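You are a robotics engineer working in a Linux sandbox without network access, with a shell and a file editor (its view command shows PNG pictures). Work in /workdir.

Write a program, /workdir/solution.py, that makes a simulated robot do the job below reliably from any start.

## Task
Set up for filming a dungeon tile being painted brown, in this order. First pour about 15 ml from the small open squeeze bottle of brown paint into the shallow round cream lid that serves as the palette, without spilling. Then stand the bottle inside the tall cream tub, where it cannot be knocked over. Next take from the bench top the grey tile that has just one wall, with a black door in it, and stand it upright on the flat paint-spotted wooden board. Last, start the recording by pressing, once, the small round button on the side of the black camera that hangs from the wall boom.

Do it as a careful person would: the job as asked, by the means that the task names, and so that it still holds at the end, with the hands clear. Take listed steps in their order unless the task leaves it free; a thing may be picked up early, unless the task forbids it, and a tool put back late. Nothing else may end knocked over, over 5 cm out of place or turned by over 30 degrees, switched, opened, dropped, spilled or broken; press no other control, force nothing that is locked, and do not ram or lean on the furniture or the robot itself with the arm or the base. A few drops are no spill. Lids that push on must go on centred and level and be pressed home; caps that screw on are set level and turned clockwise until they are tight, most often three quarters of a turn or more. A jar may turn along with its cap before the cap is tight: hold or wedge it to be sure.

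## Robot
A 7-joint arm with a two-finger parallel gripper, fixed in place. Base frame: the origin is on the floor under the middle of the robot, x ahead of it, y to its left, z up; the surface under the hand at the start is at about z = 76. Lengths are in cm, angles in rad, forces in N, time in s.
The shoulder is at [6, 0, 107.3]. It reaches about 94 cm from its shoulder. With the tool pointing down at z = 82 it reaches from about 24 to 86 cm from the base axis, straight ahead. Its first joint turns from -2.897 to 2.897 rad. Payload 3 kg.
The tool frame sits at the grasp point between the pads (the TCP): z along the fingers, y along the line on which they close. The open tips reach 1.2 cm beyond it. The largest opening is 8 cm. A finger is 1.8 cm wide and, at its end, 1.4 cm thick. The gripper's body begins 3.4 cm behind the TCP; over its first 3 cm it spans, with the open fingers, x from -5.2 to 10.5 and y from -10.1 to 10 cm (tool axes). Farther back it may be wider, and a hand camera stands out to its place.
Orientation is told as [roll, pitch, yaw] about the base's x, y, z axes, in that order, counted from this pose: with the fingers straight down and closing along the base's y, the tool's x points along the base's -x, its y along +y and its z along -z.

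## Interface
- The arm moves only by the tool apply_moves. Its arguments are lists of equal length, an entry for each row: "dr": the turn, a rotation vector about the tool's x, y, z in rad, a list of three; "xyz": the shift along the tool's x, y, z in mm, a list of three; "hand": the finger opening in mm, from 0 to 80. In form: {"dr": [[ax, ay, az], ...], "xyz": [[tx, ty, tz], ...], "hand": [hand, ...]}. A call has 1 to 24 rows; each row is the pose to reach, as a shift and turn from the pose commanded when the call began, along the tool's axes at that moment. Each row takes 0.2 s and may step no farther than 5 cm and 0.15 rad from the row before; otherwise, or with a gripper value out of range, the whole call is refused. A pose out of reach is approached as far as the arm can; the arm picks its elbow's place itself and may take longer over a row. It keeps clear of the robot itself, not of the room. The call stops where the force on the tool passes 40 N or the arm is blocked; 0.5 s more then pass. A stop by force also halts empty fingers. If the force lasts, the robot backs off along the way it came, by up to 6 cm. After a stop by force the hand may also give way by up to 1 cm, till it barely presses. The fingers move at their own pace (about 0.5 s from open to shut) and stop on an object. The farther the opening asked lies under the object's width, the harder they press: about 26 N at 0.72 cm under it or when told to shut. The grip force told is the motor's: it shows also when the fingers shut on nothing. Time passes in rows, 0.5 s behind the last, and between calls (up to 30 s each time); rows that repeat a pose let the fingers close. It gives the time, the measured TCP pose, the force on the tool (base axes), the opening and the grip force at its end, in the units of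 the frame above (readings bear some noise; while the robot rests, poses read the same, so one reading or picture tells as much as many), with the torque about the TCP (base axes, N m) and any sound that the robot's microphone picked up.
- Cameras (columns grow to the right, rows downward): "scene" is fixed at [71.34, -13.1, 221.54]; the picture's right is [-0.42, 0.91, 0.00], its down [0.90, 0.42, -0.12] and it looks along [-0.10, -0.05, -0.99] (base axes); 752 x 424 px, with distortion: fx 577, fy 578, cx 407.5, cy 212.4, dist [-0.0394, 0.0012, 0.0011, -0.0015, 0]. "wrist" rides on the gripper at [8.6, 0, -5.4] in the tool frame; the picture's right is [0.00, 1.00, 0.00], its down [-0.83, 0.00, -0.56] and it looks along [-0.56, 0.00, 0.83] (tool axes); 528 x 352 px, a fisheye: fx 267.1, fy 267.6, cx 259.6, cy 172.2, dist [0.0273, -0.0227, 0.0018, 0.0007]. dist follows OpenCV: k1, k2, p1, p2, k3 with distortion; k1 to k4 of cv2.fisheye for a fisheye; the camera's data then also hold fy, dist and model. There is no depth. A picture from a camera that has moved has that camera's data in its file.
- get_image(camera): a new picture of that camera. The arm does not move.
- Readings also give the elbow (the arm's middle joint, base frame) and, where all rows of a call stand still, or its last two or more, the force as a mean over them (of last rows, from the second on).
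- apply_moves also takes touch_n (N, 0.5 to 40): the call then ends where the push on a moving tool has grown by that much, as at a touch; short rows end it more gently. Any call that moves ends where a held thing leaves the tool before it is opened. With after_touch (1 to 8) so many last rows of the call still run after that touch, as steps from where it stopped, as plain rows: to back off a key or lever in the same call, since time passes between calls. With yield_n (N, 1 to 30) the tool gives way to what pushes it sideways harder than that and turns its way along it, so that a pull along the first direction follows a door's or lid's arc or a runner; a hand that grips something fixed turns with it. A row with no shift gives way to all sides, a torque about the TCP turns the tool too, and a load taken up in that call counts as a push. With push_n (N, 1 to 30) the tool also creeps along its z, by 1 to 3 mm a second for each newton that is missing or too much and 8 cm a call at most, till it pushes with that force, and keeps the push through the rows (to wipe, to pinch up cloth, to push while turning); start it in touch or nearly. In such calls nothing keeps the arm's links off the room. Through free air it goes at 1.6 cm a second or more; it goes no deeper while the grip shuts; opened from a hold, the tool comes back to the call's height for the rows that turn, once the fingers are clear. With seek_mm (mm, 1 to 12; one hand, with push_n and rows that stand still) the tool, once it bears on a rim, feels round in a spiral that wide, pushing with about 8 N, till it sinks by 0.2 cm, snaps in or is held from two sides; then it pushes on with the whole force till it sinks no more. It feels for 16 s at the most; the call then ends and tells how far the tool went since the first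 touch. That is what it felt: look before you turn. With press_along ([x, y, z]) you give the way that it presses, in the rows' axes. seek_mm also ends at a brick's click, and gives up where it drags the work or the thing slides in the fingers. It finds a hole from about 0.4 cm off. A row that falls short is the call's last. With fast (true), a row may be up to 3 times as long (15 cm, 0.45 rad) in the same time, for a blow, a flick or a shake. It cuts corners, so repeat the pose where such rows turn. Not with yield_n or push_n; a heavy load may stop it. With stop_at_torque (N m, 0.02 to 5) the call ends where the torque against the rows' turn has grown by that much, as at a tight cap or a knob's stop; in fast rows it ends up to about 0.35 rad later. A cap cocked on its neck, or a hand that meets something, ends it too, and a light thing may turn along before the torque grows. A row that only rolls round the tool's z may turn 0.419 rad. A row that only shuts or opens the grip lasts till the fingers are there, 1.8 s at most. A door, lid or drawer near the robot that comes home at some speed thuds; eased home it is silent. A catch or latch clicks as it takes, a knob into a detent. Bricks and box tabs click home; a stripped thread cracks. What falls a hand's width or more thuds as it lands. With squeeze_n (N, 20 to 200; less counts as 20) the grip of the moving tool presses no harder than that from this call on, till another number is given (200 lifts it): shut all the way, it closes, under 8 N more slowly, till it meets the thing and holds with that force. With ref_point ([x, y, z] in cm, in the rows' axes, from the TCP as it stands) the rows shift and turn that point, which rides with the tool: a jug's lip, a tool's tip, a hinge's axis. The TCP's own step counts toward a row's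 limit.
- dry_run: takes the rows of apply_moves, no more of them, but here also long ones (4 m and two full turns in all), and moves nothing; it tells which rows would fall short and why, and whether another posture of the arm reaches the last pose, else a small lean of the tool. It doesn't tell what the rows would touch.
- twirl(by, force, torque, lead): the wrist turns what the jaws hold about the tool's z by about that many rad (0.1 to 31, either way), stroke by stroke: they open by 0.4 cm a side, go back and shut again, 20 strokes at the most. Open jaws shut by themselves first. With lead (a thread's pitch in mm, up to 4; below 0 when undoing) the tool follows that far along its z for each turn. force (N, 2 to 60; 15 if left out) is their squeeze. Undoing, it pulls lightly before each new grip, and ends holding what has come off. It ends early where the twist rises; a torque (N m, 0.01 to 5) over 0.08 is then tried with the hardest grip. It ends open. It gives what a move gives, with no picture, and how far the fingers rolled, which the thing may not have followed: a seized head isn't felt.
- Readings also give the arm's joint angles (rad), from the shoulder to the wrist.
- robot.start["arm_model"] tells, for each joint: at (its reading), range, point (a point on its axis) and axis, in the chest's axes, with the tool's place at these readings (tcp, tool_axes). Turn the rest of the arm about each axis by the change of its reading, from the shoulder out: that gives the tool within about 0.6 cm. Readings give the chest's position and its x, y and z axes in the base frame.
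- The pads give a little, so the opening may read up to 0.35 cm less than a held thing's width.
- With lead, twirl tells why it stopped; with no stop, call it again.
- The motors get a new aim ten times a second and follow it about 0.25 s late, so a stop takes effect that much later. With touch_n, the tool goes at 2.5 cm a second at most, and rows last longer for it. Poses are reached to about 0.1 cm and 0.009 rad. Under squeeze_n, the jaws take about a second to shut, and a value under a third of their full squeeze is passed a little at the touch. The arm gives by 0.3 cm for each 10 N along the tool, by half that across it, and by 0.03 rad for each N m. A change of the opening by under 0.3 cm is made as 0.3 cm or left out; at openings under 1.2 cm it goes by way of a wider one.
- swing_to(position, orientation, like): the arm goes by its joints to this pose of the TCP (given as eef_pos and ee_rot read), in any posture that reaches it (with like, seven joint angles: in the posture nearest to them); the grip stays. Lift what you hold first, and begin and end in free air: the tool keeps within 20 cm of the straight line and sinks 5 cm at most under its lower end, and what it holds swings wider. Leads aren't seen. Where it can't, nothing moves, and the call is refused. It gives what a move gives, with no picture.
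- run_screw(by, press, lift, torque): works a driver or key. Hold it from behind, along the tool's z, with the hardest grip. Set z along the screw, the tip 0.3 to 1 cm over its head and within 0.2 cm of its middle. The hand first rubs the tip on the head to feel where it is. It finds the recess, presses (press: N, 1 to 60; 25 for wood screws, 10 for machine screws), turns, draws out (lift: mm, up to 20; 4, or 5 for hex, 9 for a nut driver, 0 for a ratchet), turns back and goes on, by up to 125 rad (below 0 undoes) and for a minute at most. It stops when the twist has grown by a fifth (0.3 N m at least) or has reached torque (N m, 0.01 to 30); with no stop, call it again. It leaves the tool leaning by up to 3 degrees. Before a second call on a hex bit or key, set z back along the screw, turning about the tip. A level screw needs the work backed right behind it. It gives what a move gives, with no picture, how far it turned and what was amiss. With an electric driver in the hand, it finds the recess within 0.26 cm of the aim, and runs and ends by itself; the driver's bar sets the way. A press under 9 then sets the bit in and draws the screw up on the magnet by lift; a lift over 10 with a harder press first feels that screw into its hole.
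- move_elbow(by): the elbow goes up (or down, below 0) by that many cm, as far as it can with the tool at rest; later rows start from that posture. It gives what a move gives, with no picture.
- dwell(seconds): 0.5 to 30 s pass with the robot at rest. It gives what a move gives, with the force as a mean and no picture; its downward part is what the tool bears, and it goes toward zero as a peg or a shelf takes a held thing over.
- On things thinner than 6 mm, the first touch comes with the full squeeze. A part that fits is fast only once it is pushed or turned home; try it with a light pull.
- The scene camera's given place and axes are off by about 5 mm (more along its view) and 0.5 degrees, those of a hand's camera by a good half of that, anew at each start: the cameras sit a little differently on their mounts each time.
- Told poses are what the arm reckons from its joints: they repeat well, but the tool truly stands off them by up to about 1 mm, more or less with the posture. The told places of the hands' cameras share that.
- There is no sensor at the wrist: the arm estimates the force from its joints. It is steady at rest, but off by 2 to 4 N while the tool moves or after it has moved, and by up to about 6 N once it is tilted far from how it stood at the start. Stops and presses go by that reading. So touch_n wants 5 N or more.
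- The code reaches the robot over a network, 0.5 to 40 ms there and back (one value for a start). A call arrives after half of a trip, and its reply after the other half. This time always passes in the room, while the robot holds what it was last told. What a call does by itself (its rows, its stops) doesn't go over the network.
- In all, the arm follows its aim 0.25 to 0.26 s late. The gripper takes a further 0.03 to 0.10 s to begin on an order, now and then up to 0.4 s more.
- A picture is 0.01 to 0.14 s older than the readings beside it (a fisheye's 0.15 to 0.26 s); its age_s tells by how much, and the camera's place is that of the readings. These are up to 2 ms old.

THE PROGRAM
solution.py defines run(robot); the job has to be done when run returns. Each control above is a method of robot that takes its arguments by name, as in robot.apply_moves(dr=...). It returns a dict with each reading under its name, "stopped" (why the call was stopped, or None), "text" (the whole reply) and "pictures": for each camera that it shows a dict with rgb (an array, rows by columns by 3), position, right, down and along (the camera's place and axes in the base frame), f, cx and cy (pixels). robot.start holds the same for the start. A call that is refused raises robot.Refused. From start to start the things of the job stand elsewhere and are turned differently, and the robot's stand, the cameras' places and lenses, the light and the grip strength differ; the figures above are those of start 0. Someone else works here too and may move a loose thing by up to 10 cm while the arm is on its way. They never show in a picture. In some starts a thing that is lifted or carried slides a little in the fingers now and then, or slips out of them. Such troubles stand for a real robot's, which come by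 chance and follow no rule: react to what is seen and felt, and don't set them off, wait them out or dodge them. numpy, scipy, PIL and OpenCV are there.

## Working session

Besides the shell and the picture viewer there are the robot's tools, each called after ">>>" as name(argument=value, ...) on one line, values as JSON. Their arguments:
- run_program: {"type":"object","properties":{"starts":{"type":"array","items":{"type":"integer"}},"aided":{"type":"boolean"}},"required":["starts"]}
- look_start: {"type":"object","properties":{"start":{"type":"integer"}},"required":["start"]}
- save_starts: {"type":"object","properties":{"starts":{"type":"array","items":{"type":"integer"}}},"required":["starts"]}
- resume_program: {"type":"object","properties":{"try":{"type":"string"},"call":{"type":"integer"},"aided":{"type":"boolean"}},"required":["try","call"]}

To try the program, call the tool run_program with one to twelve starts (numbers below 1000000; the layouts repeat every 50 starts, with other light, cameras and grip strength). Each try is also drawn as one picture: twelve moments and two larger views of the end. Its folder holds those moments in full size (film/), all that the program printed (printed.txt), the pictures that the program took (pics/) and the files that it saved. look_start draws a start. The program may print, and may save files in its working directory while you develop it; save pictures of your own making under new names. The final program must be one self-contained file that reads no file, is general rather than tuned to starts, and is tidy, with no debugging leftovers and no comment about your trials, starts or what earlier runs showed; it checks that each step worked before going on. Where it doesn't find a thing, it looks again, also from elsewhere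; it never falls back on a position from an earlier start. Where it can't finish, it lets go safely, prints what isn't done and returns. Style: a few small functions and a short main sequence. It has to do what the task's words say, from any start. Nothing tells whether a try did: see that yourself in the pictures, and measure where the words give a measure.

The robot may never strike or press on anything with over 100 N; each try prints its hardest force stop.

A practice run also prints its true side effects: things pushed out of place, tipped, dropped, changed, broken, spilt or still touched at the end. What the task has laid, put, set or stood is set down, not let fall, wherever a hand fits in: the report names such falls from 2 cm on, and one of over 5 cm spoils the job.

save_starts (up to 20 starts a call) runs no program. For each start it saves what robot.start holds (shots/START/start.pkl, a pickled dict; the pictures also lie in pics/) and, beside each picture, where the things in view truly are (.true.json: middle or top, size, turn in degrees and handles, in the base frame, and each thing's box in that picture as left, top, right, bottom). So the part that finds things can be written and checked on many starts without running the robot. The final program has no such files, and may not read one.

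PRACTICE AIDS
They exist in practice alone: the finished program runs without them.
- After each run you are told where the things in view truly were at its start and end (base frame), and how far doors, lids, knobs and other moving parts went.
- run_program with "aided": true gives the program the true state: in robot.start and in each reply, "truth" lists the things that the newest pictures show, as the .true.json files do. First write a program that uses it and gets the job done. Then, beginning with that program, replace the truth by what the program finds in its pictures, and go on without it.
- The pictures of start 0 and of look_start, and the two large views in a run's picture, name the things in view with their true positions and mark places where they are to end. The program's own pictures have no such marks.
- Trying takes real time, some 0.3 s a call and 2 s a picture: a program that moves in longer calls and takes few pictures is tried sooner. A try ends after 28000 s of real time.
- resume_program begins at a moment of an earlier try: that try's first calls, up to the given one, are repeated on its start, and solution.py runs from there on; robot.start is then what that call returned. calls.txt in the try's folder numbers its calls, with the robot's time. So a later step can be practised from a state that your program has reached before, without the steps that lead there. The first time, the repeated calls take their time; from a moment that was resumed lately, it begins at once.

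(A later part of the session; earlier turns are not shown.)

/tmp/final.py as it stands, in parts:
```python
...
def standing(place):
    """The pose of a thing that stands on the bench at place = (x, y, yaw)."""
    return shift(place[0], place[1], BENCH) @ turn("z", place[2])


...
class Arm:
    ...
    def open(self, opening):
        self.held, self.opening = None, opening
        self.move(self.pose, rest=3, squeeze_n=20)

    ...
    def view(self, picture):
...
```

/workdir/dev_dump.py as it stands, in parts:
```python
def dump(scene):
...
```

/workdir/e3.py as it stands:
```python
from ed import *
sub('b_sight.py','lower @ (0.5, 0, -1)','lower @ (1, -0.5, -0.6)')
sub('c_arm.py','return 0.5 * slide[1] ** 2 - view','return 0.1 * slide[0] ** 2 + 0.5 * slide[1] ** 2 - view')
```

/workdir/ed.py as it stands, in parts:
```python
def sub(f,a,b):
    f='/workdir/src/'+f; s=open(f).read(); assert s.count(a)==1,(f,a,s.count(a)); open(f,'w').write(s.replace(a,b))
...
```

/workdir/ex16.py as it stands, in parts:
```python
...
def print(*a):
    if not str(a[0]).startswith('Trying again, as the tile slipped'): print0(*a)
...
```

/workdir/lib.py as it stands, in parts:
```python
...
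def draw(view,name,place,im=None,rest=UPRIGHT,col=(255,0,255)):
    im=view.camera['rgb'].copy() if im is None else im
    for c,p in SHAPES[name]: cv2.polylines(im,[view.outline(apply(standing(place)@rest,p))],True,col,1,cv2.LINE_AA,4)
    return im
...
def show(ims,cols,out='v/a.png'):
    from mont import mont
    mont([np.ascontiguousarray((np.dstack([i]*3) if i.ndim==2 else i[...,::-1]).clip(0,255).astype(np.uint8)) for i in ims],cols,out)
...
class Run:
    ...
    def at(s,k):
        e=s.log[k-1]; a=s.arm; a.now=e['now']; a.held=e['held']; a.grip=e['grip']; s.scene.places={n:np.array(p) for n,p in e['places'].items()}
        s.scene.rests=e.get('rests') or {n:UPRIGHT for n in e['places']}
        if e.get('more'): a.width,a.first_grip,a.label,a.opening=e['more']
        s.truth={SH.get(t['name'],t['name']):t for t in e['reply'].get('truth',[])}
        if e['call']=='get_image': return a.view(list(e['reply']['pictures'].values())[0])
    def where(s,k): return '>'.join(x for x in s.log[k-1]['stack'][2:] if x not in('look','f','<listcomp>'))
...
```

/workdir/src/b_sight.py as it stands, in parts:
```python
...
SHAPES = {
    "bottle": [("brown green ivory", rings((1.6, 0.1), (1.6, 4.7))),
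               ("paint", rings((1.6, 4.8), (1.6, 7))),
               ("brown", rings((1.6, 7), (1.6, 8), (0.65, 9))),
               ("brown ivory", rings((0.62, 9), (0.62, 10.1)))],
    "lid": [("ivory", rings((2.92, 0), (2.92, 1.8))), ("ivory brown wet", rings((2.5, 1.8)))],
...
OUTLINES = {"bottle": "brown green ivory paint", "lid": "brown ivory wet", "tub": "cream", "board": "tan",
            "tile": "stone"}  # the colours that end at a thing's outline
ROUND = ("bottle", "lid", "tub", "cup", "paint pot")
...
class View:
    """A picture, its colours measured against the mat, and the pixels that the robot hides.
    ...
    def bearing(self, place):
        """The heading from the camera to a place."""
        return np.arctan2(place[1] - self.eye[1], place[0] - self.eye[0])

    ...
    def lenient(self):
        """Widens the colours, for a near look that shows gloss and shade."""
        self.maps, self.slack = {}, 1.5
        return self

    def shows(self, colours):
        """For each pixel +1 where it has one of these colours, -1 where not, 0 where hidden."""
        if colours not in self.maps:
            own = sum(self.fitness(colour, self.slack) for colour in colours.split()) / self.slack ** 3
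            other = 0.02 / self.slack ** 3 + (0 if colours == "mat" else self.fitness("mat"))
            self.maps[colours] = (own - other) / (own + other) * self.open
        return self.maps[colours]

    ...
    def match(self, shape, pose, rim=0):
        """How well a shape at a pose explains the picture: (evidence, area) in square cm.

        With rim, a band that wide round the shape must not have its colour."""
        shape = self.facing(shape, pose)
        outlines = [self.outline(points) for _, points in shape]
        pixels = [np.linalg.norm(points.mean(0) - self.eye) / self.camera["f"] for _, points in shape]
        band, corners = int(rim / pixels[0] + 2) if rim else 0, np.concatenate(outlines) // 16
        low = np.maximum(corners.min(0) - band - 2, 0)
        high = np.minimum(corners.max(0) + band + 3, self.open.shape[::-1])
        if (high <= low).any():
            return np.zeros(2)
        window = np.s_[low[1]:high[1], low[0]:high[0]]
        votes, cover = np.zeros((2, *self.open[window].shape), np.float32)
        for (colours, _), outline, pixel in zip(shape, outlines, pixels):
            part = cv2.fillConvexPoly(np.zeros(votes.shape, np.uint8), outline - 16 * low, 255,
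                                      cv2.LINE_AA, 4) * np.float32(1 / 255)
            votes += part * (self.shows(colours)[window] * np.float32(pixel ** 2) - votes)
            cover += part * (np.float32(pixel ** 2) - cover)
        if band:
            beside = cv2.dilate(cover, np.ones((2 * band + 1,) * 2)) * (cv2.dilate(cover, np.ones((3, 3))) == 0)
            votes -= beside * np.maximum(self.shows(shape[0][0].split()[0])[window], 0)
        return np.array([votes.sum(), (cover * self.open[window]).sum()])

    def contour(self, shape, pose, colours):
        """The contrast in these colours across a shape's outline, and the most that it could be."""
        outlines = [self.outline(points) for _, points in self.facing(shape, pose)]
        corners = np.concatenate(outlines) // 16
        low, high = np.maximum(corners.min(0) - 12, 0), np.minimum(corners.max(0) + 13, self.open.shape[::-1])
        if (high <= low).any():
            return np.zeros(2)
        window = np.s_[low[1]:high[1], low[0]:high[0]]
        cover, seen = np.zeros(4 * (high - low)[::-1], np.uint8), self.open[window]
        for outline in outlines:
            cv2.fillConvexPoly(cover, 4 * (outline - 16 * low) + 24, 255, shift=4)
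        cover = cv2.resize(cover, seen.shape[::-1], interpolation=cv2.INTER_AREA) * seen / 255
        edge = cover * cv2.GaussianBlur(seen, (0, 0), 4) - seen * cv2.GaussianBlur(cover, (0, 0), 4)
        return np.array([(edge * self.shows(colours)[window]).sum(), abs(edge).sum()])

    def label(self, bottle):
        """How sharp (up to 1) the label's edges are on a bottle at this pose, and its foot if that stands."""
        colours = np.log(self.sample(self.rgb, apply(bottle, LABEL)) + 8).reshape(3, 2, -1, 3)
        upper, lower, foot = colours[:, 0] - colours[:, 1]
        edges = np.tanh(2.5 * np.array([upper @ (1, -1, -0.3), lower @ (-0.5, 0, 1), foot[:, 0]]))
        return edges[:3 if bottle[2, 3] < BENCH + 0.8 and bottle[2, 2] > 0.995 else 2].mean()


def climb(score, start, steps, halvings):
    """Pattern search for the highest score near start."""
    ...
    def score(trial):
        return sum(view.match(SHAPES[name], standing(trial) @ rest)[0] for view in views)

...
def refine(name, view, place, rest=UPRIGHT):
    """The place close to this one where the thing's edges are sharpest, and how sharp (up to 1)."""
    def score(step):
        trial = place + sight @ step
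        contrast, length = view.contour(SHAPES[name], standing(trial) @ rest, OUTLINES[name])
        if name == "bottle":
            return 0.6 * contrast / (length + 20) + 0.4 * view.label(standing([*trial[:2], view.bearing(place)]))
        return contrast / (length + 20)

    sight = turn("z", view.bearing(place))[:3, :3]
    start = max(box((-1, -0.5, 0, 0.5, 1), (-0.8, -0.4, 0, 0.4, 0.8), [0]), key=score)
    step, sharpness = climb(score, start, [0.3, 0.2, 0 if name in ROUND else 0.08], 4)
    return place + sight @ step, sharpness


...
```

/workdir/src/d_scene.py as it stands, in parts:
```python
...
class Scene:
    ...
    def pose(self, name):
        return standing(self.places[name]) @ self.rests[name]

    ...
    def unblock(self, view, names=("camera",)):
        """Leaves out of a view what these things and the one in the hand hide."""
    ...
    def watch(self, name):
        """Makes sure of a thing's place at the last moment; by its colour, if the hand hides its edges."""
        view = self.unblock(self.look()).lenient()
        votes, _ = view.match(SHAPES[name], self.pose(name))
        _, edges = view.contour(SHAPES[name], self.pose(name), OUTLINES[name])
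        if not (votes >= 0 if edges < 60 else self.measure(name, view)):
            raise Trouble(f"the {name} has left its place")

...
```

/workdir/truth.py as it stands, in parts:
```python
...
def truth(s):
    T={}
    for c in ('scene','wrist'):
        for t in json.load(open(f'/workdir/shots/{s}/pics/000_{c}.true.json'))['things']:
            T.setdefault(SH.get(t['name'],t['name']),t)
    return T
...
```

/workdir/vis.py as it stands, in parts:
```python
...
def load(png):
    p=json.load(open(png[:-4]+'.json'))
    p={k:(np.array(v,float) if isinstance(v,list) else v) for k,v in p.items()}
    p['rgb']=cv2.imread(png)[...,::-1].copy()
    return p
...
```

```bash
cd /workdir && ls runs/080_start48 runs/080_start48/pics | head -80; sed -n 1,4p runs/080_start48/calls.txt | cut -c1-300; grep -c . runs/080_start48/calls.txt; cat runs/080_start48/pics/*_wrist.json | head -c 900
```

```text
runs/080_start48:
calls.txt
film
film.png
pics
printed.txt
solution.py

runs/080_start48/pics:
000_scene.json
000_scene.png
000_wrist.json
000_wrist.png
004_wrist.json
004_wrist.png
005_scene.json
005_scene.png
009_wrist.json
009_wrist.png
010_scene.json
010_scene.png
014_wrist.json
014_wrist.png
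015_scene.json
015_scene.png
023_wrist.json
023_wrist.png
025_wrist.json
025_wrist.png
029_wrist.json
029_wrist.png
040_wrist.json
040_wrist.png
043_wrist.json
043_wrist.png
066_wrist.json
066_wrist.png
068_wrist.json
068_wrist.png
072_wrist.json
072_wrist.png
084_wrist.json
084_wrist.png
087_wrist.json
087_wrist.png
090_wrist.json
090_wrist.png
112_wrist.json
112_wrist.png
114_wrist.json
114_wrist.png
117_wrist.json
117_wrist.png
128_wrist.json
128_wrist.png
130_wrist.json
130_wrist.png
152_wrist.json
152_wrist.png
154_wrist.json
154_wrist.png
158_wrist.json
158_wrist.png
167_wrist.json
167_wrist.png
169_wrist.json
169_wrist.png
1 1.6 s swing_to
2 2.9 s swing_to
3 3.9 s dwell
4 3.9 s get_image
159
{"position": [28.94, 18.24, 123.81], "right": [-0.0001, 1.0, -0.001], "down": [0.827, 0.0006, 0.5622], "along": [0.5622, -0.0008, -0.827], "f": 267.1, "cx": 259.6, "cy": 172.2, "fy": 267.6, "dist": [0.0273, -0.0227, 0.0018, 0.0007], "model": "fisheye", "age_s": 0.195}{"position": [23.4, 18.03, 128.69], "right": [-0.9139, 0.4059, 0.0017], "down": [0.3362, 0.7543, 0.5639], "along": [0.2275, 0.5159, -0.8259], "f": 267.1, "cx": 259.6, "cy": 172.2, "fy": 267.6, "dist": [0.0273, -0.0227, 0.0018, 0.0007], "model": "fisheye", "age_s": 0.185}{"position": [30.15, 9.7, 128.58], "right": [-0.8593, 0.5115, -0.0032], "down": [0.4205, 0.7099, 0.5651], "along": [0.2913, 0.4843, -0.825], "f": 267.1, "cx": 259.6, "cy": 172.2, "fy": 267.6, "dist": [0.0273, -0.0227, 0.0018, 0.0007], "model": "fisheye", "age_s": 0.2}{"position": [-0.14, 25.24, 128.63], "right": [-0.9157, 0.4016, 0.0033], "down": [0.3338, 0.7
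```

View /workdir/runs/080_start48/film.png

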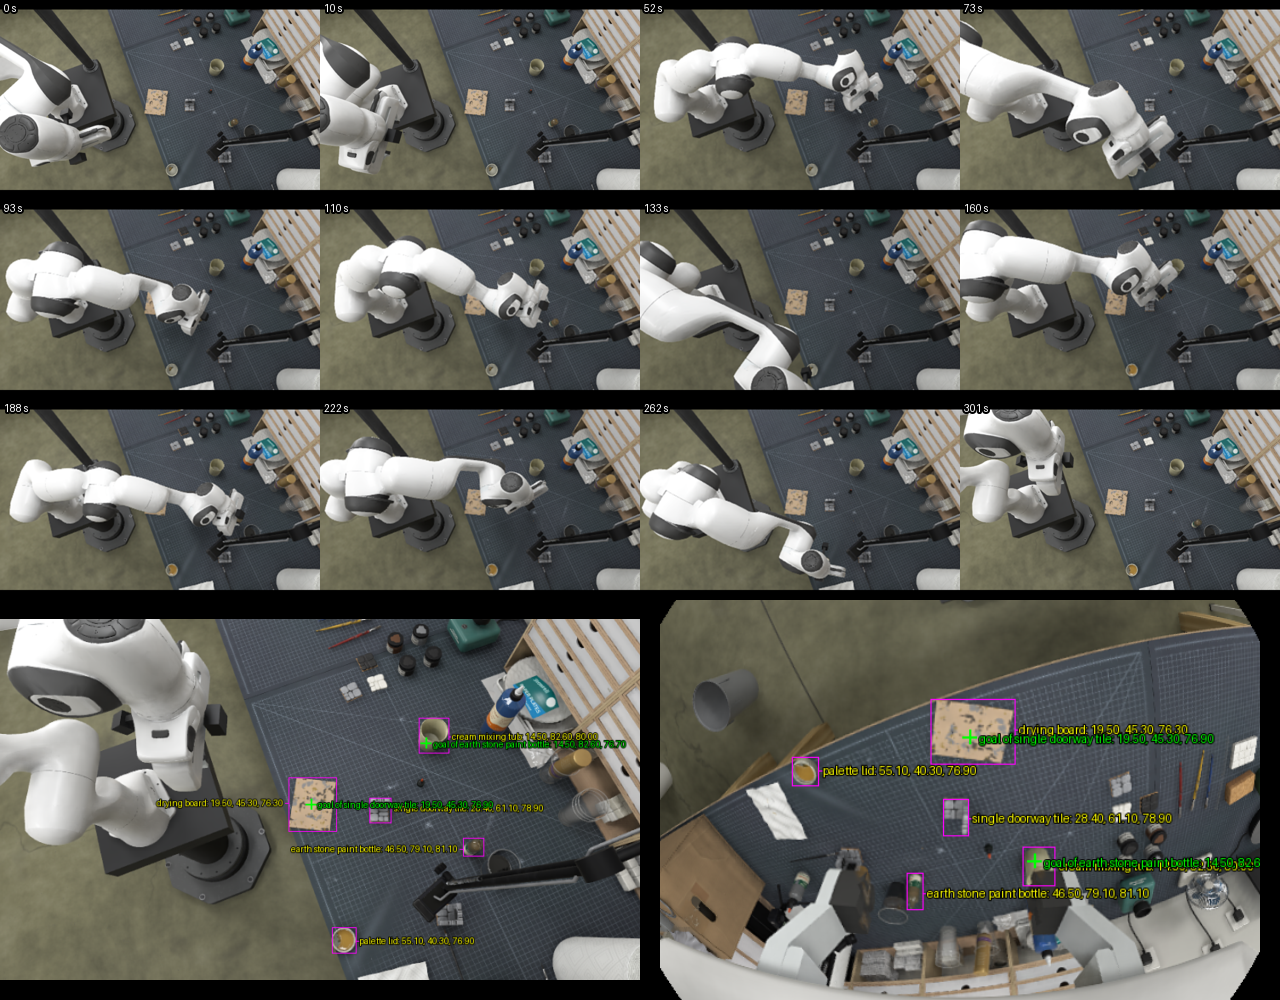

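```bash
cd /workdir && export OMP_NUM_THREADS=1 OPENBLAS_NUM_THREADS=1; cat > t134.py <<'E'
from lib import *
f=sys.argv[1]; ims=[]; cool=[]
P={k[-13:-10]:dict(json.load(open(k[:-3]+'json')),rgb=cv2.imread(k)[...,::-1]) for k in sorted(glob.glob(f'runs/{f}/pics/*_wrist.png'))}
for k,p in P.items():
    v=View(p,cool)
    if k in sys.argv[4:]:
        ims.append(draw(v,'lid',(float(sys.argv[2]),float(sys.argv[3]),0))); cv2.putText(ims[-1],k,(20,14),0,0.45,(255,255,0))
        ims.append(v.lenient().shows(OUTLINES['lid'])*127+128)
show(ims,4)
E
python3 t134.py 080_start48 55.1 40.3 040 043 087 090 130 169
```

```text
(no output)
```

View /workdir/v/a.png

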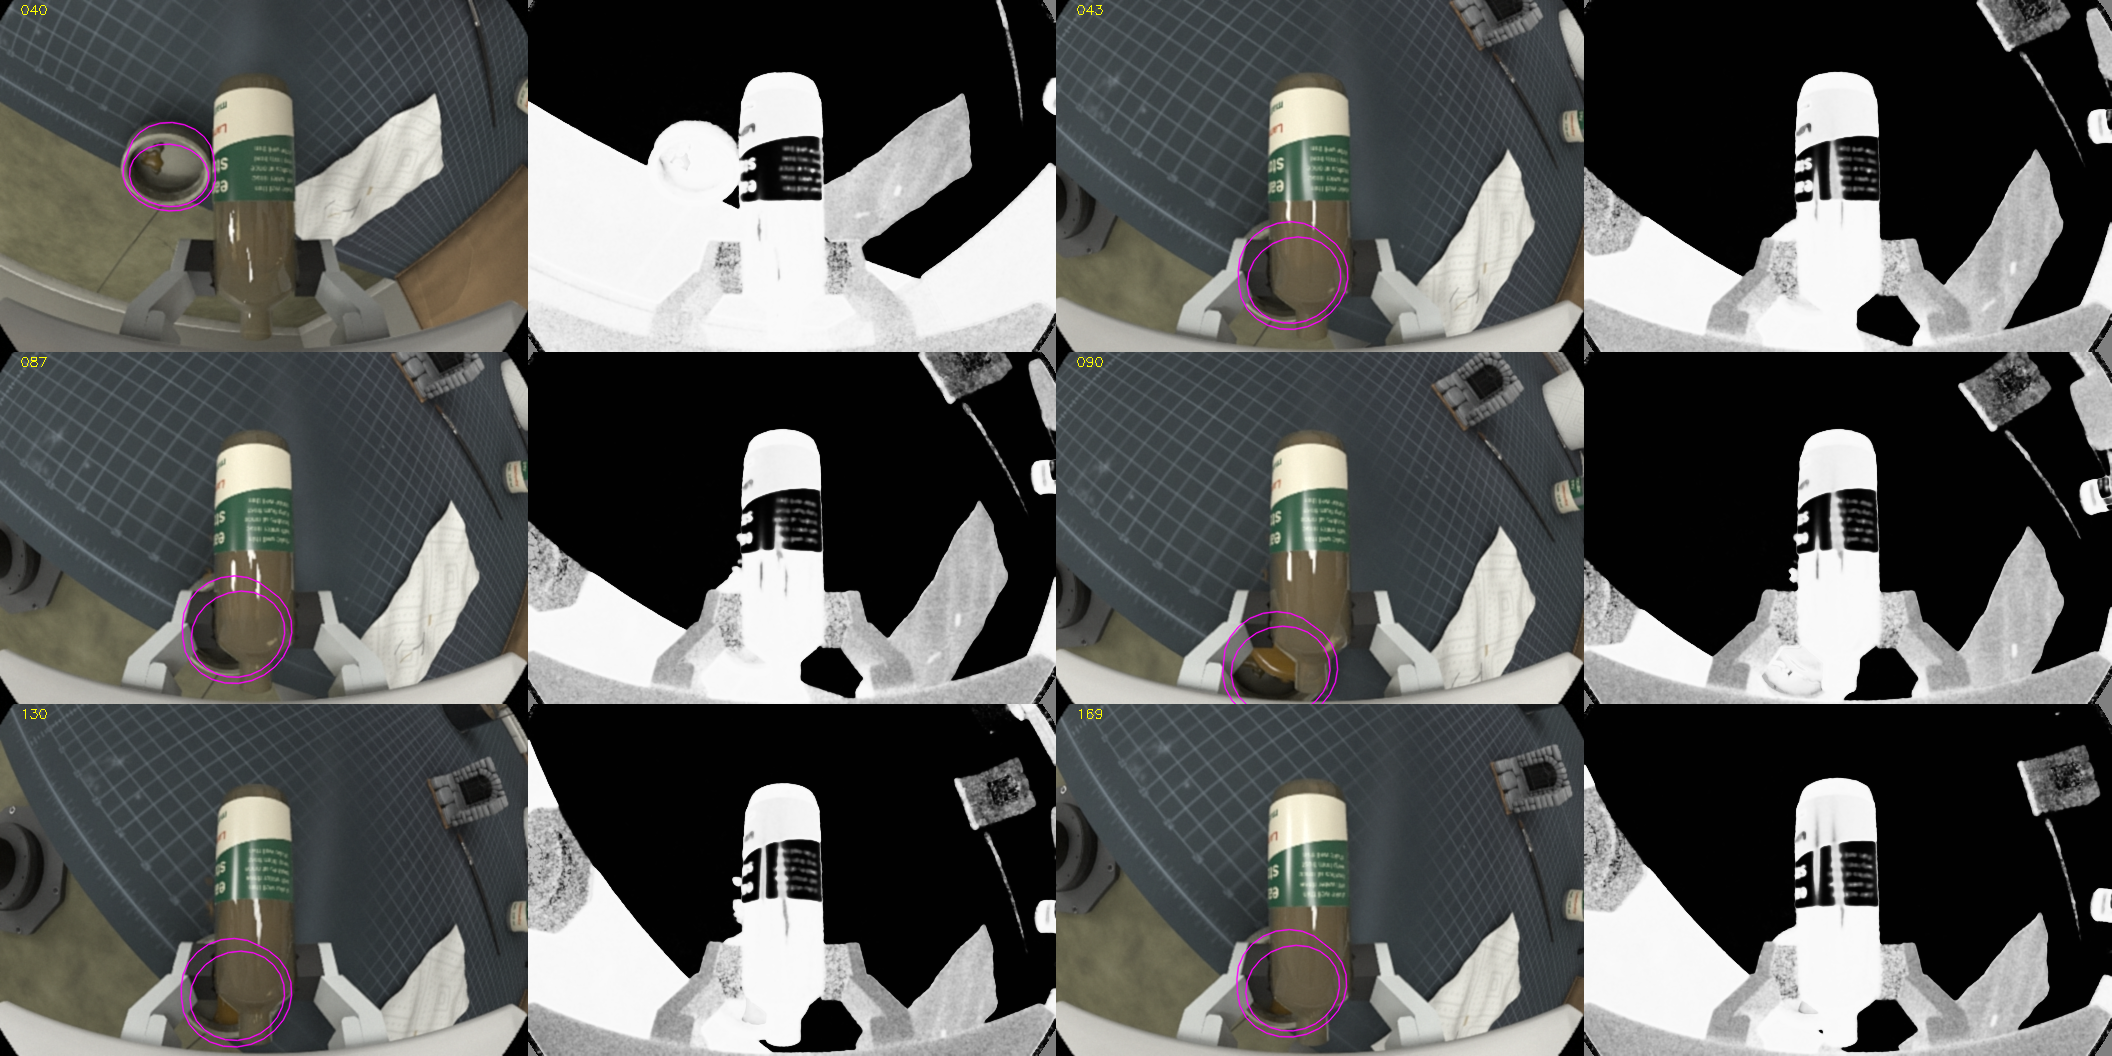

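```bash
cd /workdir && export OMP_NUM_THREADS=1 OPENBLAS_NUM_THREADS=1; cat > t135.py <<'E'
from lib import *
f=sys.argv[1]; a,b=int(sys.argv[2]),int(sys.argv[3]); ims=[]
for k in sorted(glob.glob(f'runs/{f}/pics/*_wrist.png')):
    n=int(k[-13:-10])
    if a<=n<=b:
        im=cv2.resize(cv2.imread(k)[...,::-1],(330,220),interpolation=cv2.INTER_AREA); cv2.putText(im,str(n),(20,14),0,0.45,(255,255,0)); ims.append(im)
show(ims,6,sys.argv[4] if len(sys.argv)>4 else 'v/a.png'); print(len(ims))
E
python3 t135.py 080_start41 16 400 v/a.png; python3 t135.py 080_start49 16 400 v/b.png
```

```text
49
57
```

View /workdir/v/a.png

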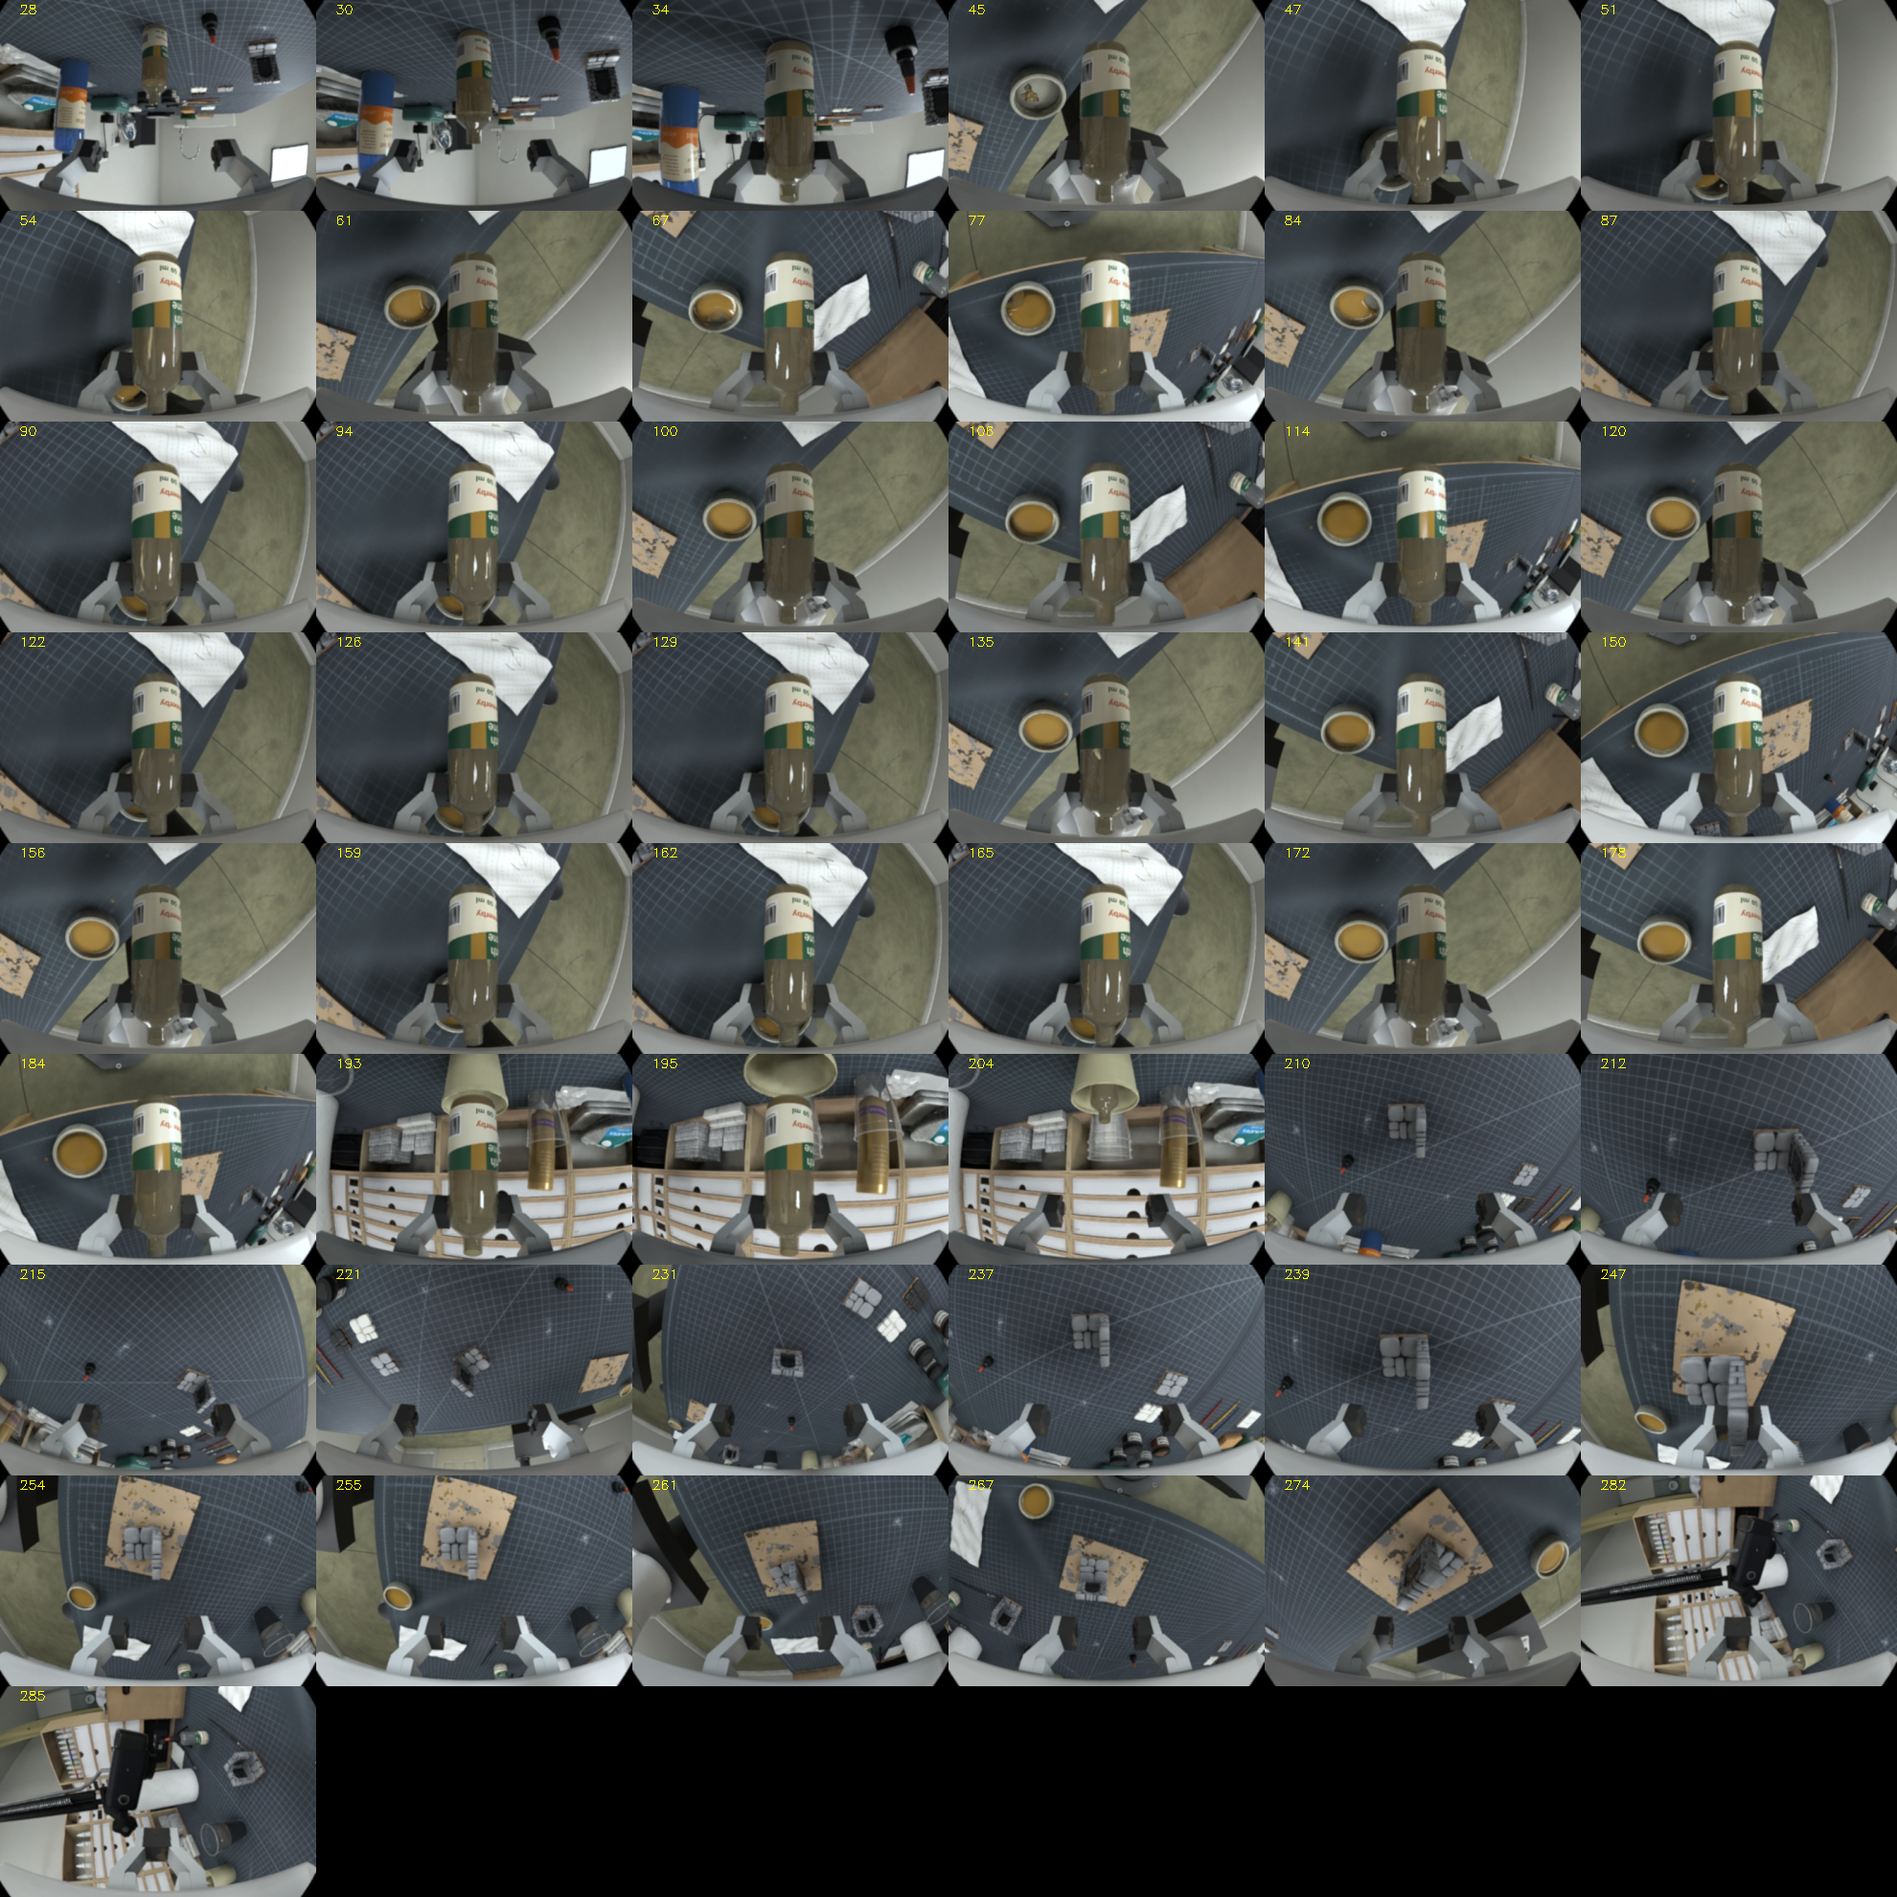

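View /workdir/v/b.png

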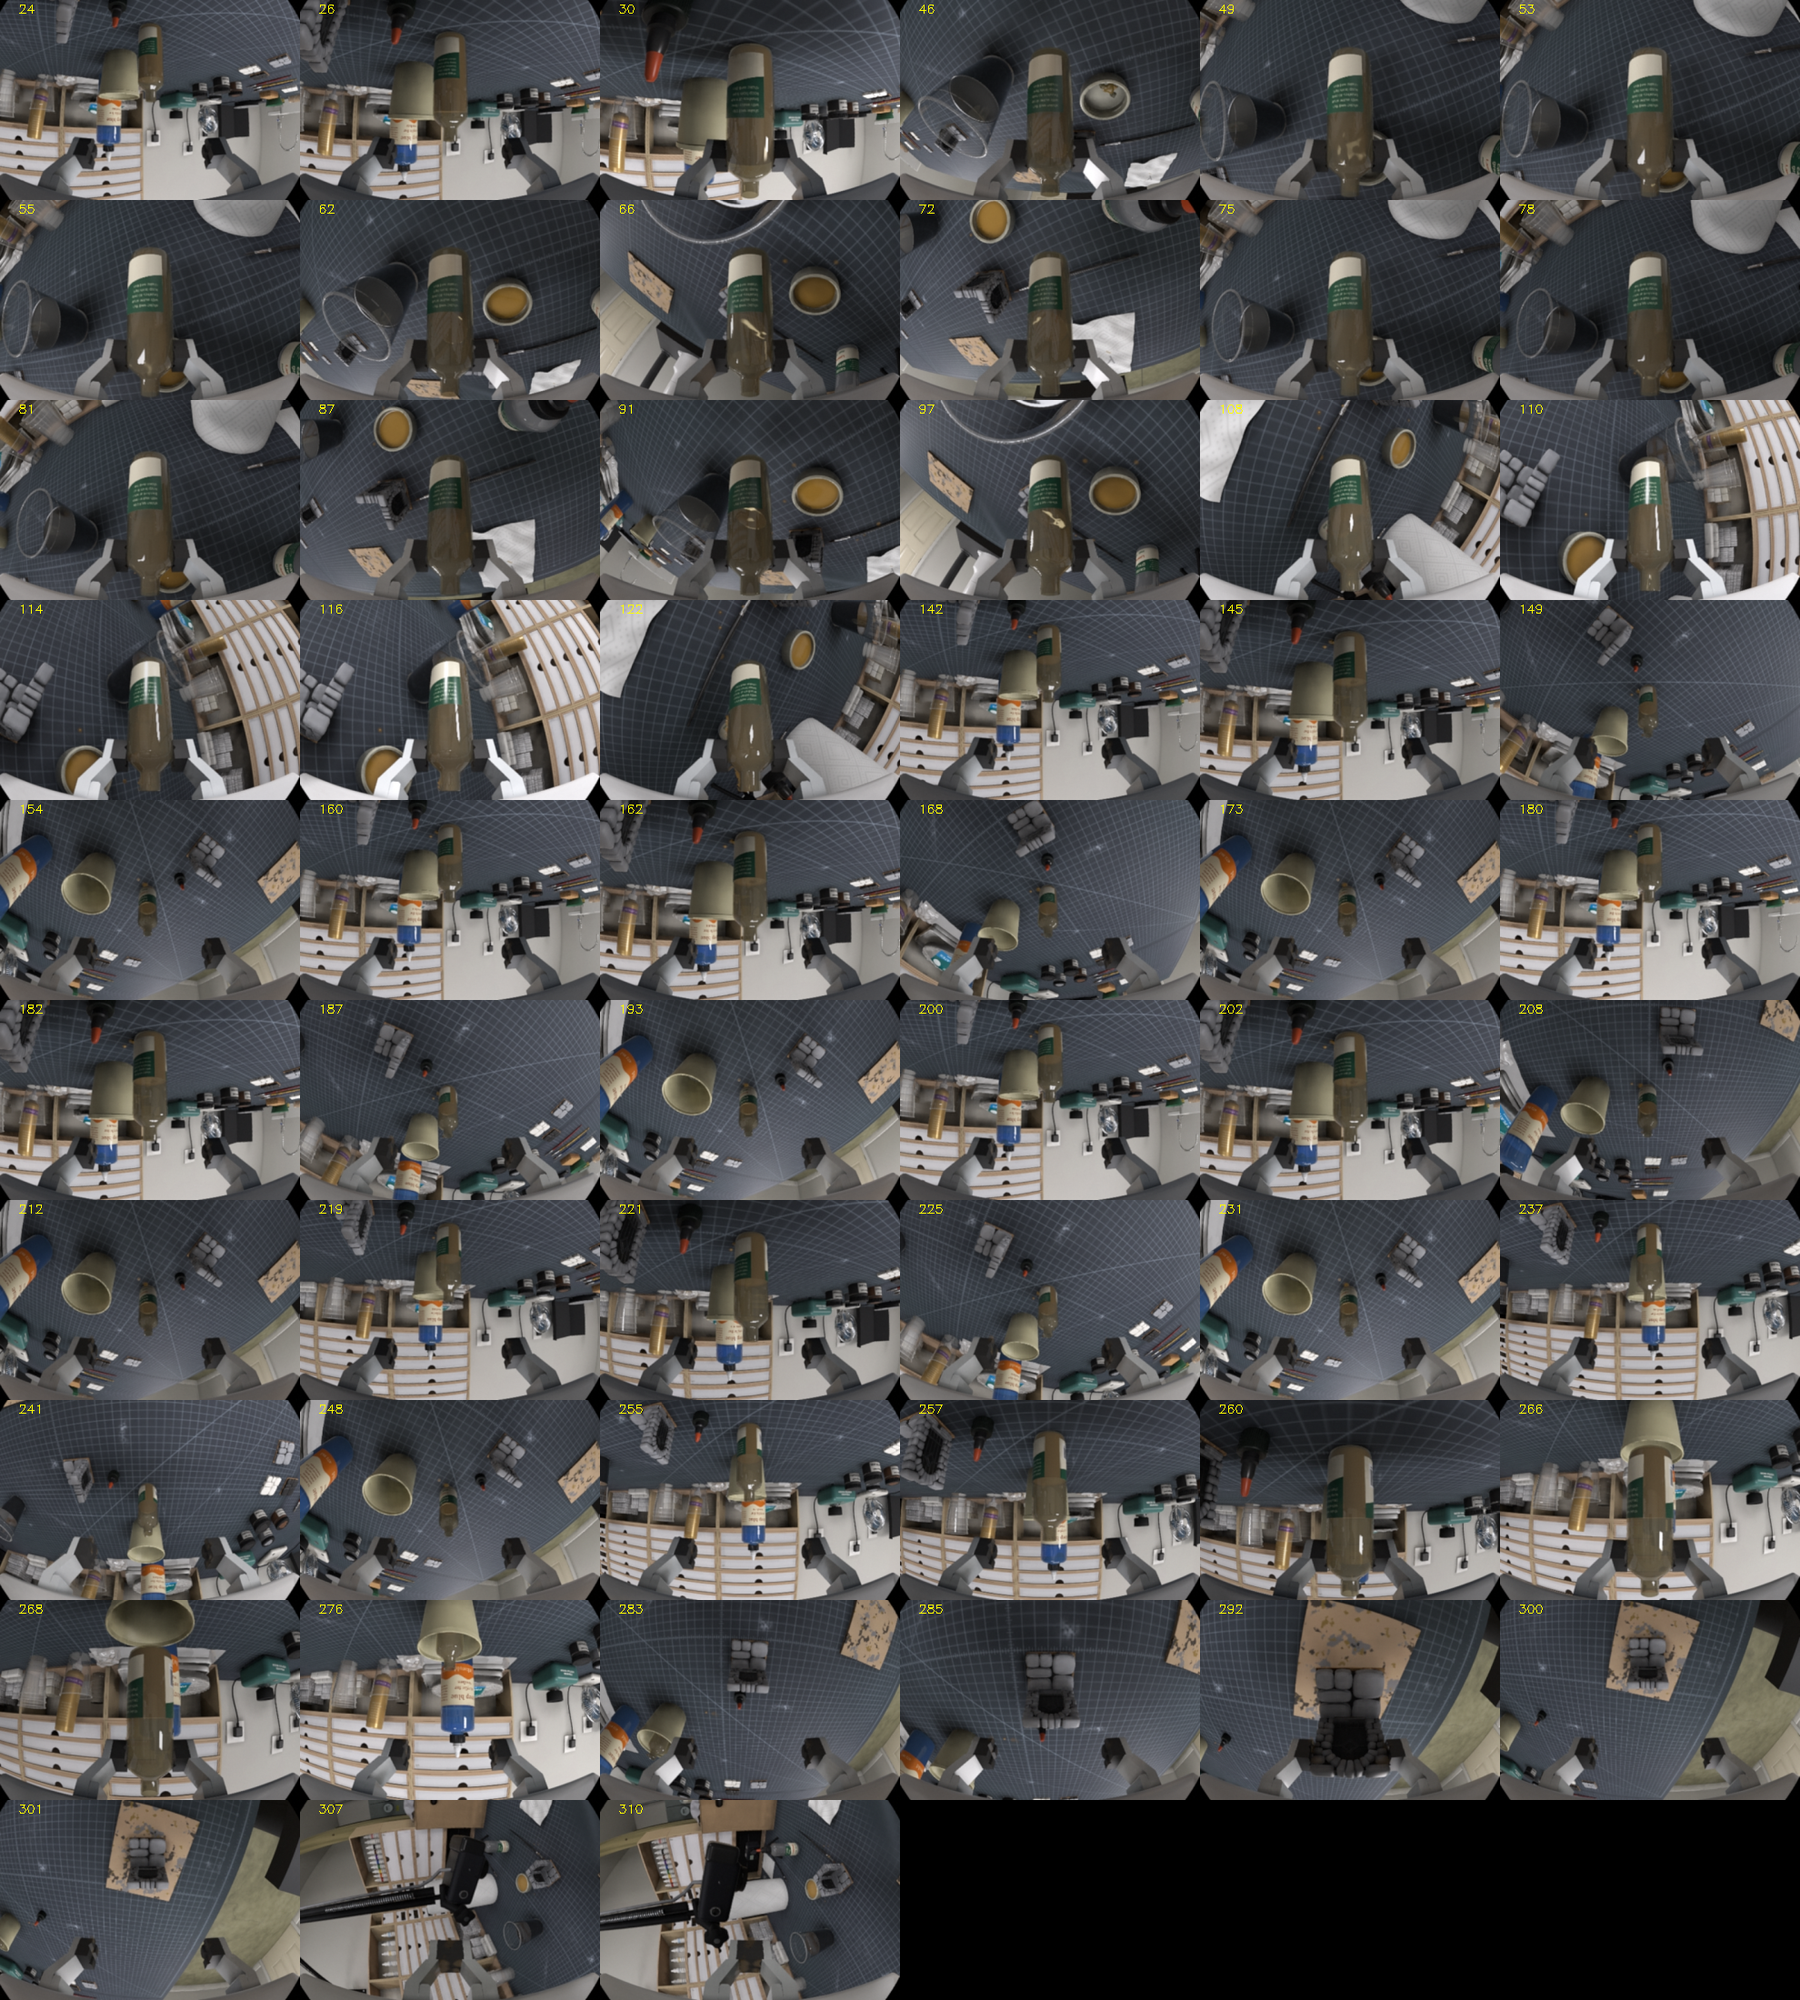

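```bash
cd /workdir && export OMP_NUM_THREADS=1 OPENBLAS_NUM_THREADS=1; cat > /tmp/e.py <<'E'
from ed import *
sub('b_sight.py','''        """The contrast in these colours across a shape's outline, and the most that it could be."""''','''        """The contrast in these colours across a shape's outline, the outline's length,
        and how much of that has no contrast to give, as the same colours lie behind it."""''')
sub('b_sight.py','''        if (high <= low).any():
            return np.zeros(2)
        window = np.s_[low[1]:high[1], low[0]:high[0]]
        cover, seen''','''        if (high <= low).any():
            return np.zeros(3)
        window = np.s_[low[1]:high[1], low[0]:high[0]]
        cover, seen''')
sub('b_sight.py','''        return np.array([(edge * self.shows(colours)[window]).sum(), abs(edge).sum()])''','''        shows = self.shows(colours)[window]
        return np.array([(edge * shows).sum(), abs(edge).sum(), -2 * (edge * shows)[(edge < 0) & (shows > 0)].sum()])''')
sub('b_sight.py','''    def score(step):
        trial = place + sight @ step
        contrast, length = view.contour(SHAPES[name], standing(trial) @ rest, OUTLINES[name])
        if name == "bottle":
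            return 0.6 * contrast / (length + 20) + 0.4 * view.label(standing([*trial[:2], view.bearing(place)]))
        return contrast / (length + 20)
''','''    def score(step, excused=0.0):
        trial = place + sight @ step
        contrast, length, blind = view.contour(SHAPES[name], standing(trial) @ rest, OUTLINES[name])
        sharpness = contrast / (length - min(blind, excused * length) + 20)
        if name == "bottle":
            return 0.6 * sharpness + 0.4 * view.label(standing([*trial[:2], view.bearing(place)]))
        return sharpness
''')
sub('b_sight.py','''    step, sharpness = climb(score, start, [0.3, 0.2, 0 if name in ROUND else 0.08], 4)
    return place + sight @ step, sharpness''','''    step, _ = climb(score, start, [0.3, 0.2, 0 if name in ROUND else 0.08], 4)
    return place + sight @ step, score(step, 0.5)''')
sub('d_scene.py','''        _, edges = view.contour(SHAPES[name], self.pose(name), OUTLINES[name])
        if not (votes >= 0 if edges < 60 else''','''        _, length, blind = view.contour(SHAPES[name], self.pose(name), OUTLINES[name])
        if not (votes >= 0 if length - blind < 60 else''')
sub('d_scene.py','''by its colour, if the hand hides its edges."""''','''by its colour, if hardly an edge of it shows."""''')
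E
PYTHONPATH=. python3 /tmp/e.py; sh mk.sh dev_log.py; cat > t136.py <<'E'
from lib import *
import lib
note=brief=lambda *a:None
lib.note=lib.brief=note
F=sorted(g for a in sys.argv[2:] for g in glob.glob(f'runs/{a}*'))[int(sys.argv[1])::2]
rows=[]; R=np.random.default_rng(1)
for f in F:
    r=Run(f[5:])
    for k in r.pics:
        w=r.where(k); st=w.split('>')
        if st[-1] not in('confirm','inspect','watch'): continue
        name=('tile' if 'move_tile' in st else 'bottle') if 'take' in st else 'lid' if 'pour' in st else 'tub' if 'stow' in st else 'board' if 'reach' in st else None
        if not name: continue
        v=r.at(k); old=r.scene.places[name]; rest=r.scene.rests[name]; u=r.scene.unblock(v).lenient(); t=r.truth.get(name)
        if not t or np.linalg.norm(old[:2]-t['centre'][:2])>1.3: continue
        for n in range(4):
            a=R.uniform(0,6.28); d=R.uniform(2.5,10)*(n>0); q=old+(d*np.cos(a),d*np.sin(a),0)
            p,s=refine(name,u,q,rest); c,l,b=u.contour(SHAPES[name],standing(p)@rest,OUTLINES[name])
            raw=s-(0.6 if name=='bottle' else 1)*(c/(l-min(b,l/2)+20)-c/(l+20))
            c0,l0,b0=u.contour(SHAPES[name],standing(q)@rest,OUTLINES[name]); votes,area=u.match(SHAPES[name],standing(q)@rest)
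            rows.append(dict(f=f[5:],k=k,name=name,kind=st[-1],d=d,off=np.linalg.norm((p-q)*(1,1,4)),s=s,raw=raw,err=np.linalg.norm(p[:2]-t['centre'][:2]),info=l0-b0,l0=l0,votes=votes))
pickle.dump(rows,open(f'/tmp/c{sys.argv[1]}.pkl','wb'))
E
cat > t137.py <<'E'
import pickle,numpy as np
R=pickle.load(open('/tmp/c0.pkl','rb'))+pickle.load(open('/tmp/c1.pkl','rb'))
for n in ('bottle','lid','tub','tile','board'):
  for w in (False,True):
    P=[r for r in R if r['name']==n and r['d']==0 and (r['kind']=='watch')==w]; N=[r for r in R if r['name']==n and r['d']>0 and (r['kind']=='watch')==w]
    if not P: continue
    M=[r for r in P if not w or r['info']>=60]; 
    print(n,'watch' if w else '',len(P),'true raw',np.sort([r['raw'] for r in M])[:5].round(2),'new',np.sort([r['s'] for r in M])[:5].round(2),'by colour',len(P)-len(M),sum(r['votes']<0 for r in P if w and r['info']<60))
    Q=[r for r in N if r['off']<1.8 and r['err']>1 and not(w and r['info']<60)]
    print('    wrong',len(N),'raw',np.sort([r['raw'] for r in Q])[::-1][:6].round(2),'new',np.sort([r['s'] for r in Q])[::-1][:10].round(2),'colour passes',sum(r['votes']>=0 for r in N if w and r['info']<60),'old',sum(r['votes']>=0 for r in N if w and r['l0']<60))
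E
time (python3 t136.py 0 077 078 079 & python3 t136.py 1 077 078 079; wait); python3 t137.py
```

```text
1403 solution.py
bottle  78 true raw [0.35 0.39 0.42 0.43 0.43] new [0.54 0.56 0.56 0.58 0.6 ] by colour 0 0
    wrong 234 raw [0.27 0.22 0.21 0.21 0.21 0.2 ] new [0.41 0.35 0.34 0.34 0.33 0.32 0.32 0.31 0.31 0.28] colour passes 0 old 0
lid  204 true raw [0.73 0.75 0.75 0.75 0.75] new [0.75 0.76 0.77 0.78 0.78] by colour 0 0
    wrong 612 raw [0.52 0.49 0.44 0.39 0.32 0.24] new [0.57 0.52 0.44 0.4  0.32 0.29 0.27 0.27 0.26 0.25] colour passes 0 old 0
lid watch 217 true raw [0.42 0.48 0.52 0.52 0.53] new [0.44 0.49 0.59 0.6  0.61] by colour 26 0
    wrong 651 raw [0.6  0.45 0.42 0.33 0.33 0.31] new [0.61 0.47 0.43 0.39 0.33 0.33 0.33 0.31 0.26 0.25] colour passes 80 old 71
tub  54 true raw [0.57 0.59 0.59 0.6  0.62] new [0.73 0.76 0.76 0.77 0.78] by colour 0 0
    wrong 162 raw [0.38 0.35 0.32 0.31 0.31 0.3 ] new [0.57 0.54 0.52 0.49 0.47 0.42 0.4  0.39 0.37 0.37] colour passes 0 old 0
tub watch 27 true raw [0.5  0.53 0.53 0.54 0.54] new [0.76 0.77 0.78 0.78 0.78] by colour 0 0
    wrong 81 raw [0.23 0.19 0.19 0.18 0.17 0.16] new [0.31 0.3  0.29 0.26 0.25 0.25 0.24 0.23 0.23 0.23] colour passes 2 old 2
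tile  62 true raw [0.45 0.45 0.46 0.46 0.48] new [0.47 0.48 0.49 0.5  0.51] by colour 0 0
    wrong 186 raw [0.29 0.27 0.26 0.25 0.24 0.24] new [0.35 0.35 0.32 0.31 0.31 0.29 0.26 0.22 0.2  0.18] colour passes 0 old 0
board  27 true raw [0.59 0.63 0.67 0.67 0.69] new [0.71 0.75 0.75 0.76 0.76] by colour 0 0
    wrong 81 raw [0.53 0.48 0.47 0.41 0.4  0.39] new [0.64 0.6  0.52 0.51 0.51 0.43 0.43 0.42 0.4  0.39] colour passes 0 old 0
real	2m31.873s
user	4m49.962s
sys	0m2.715s
```

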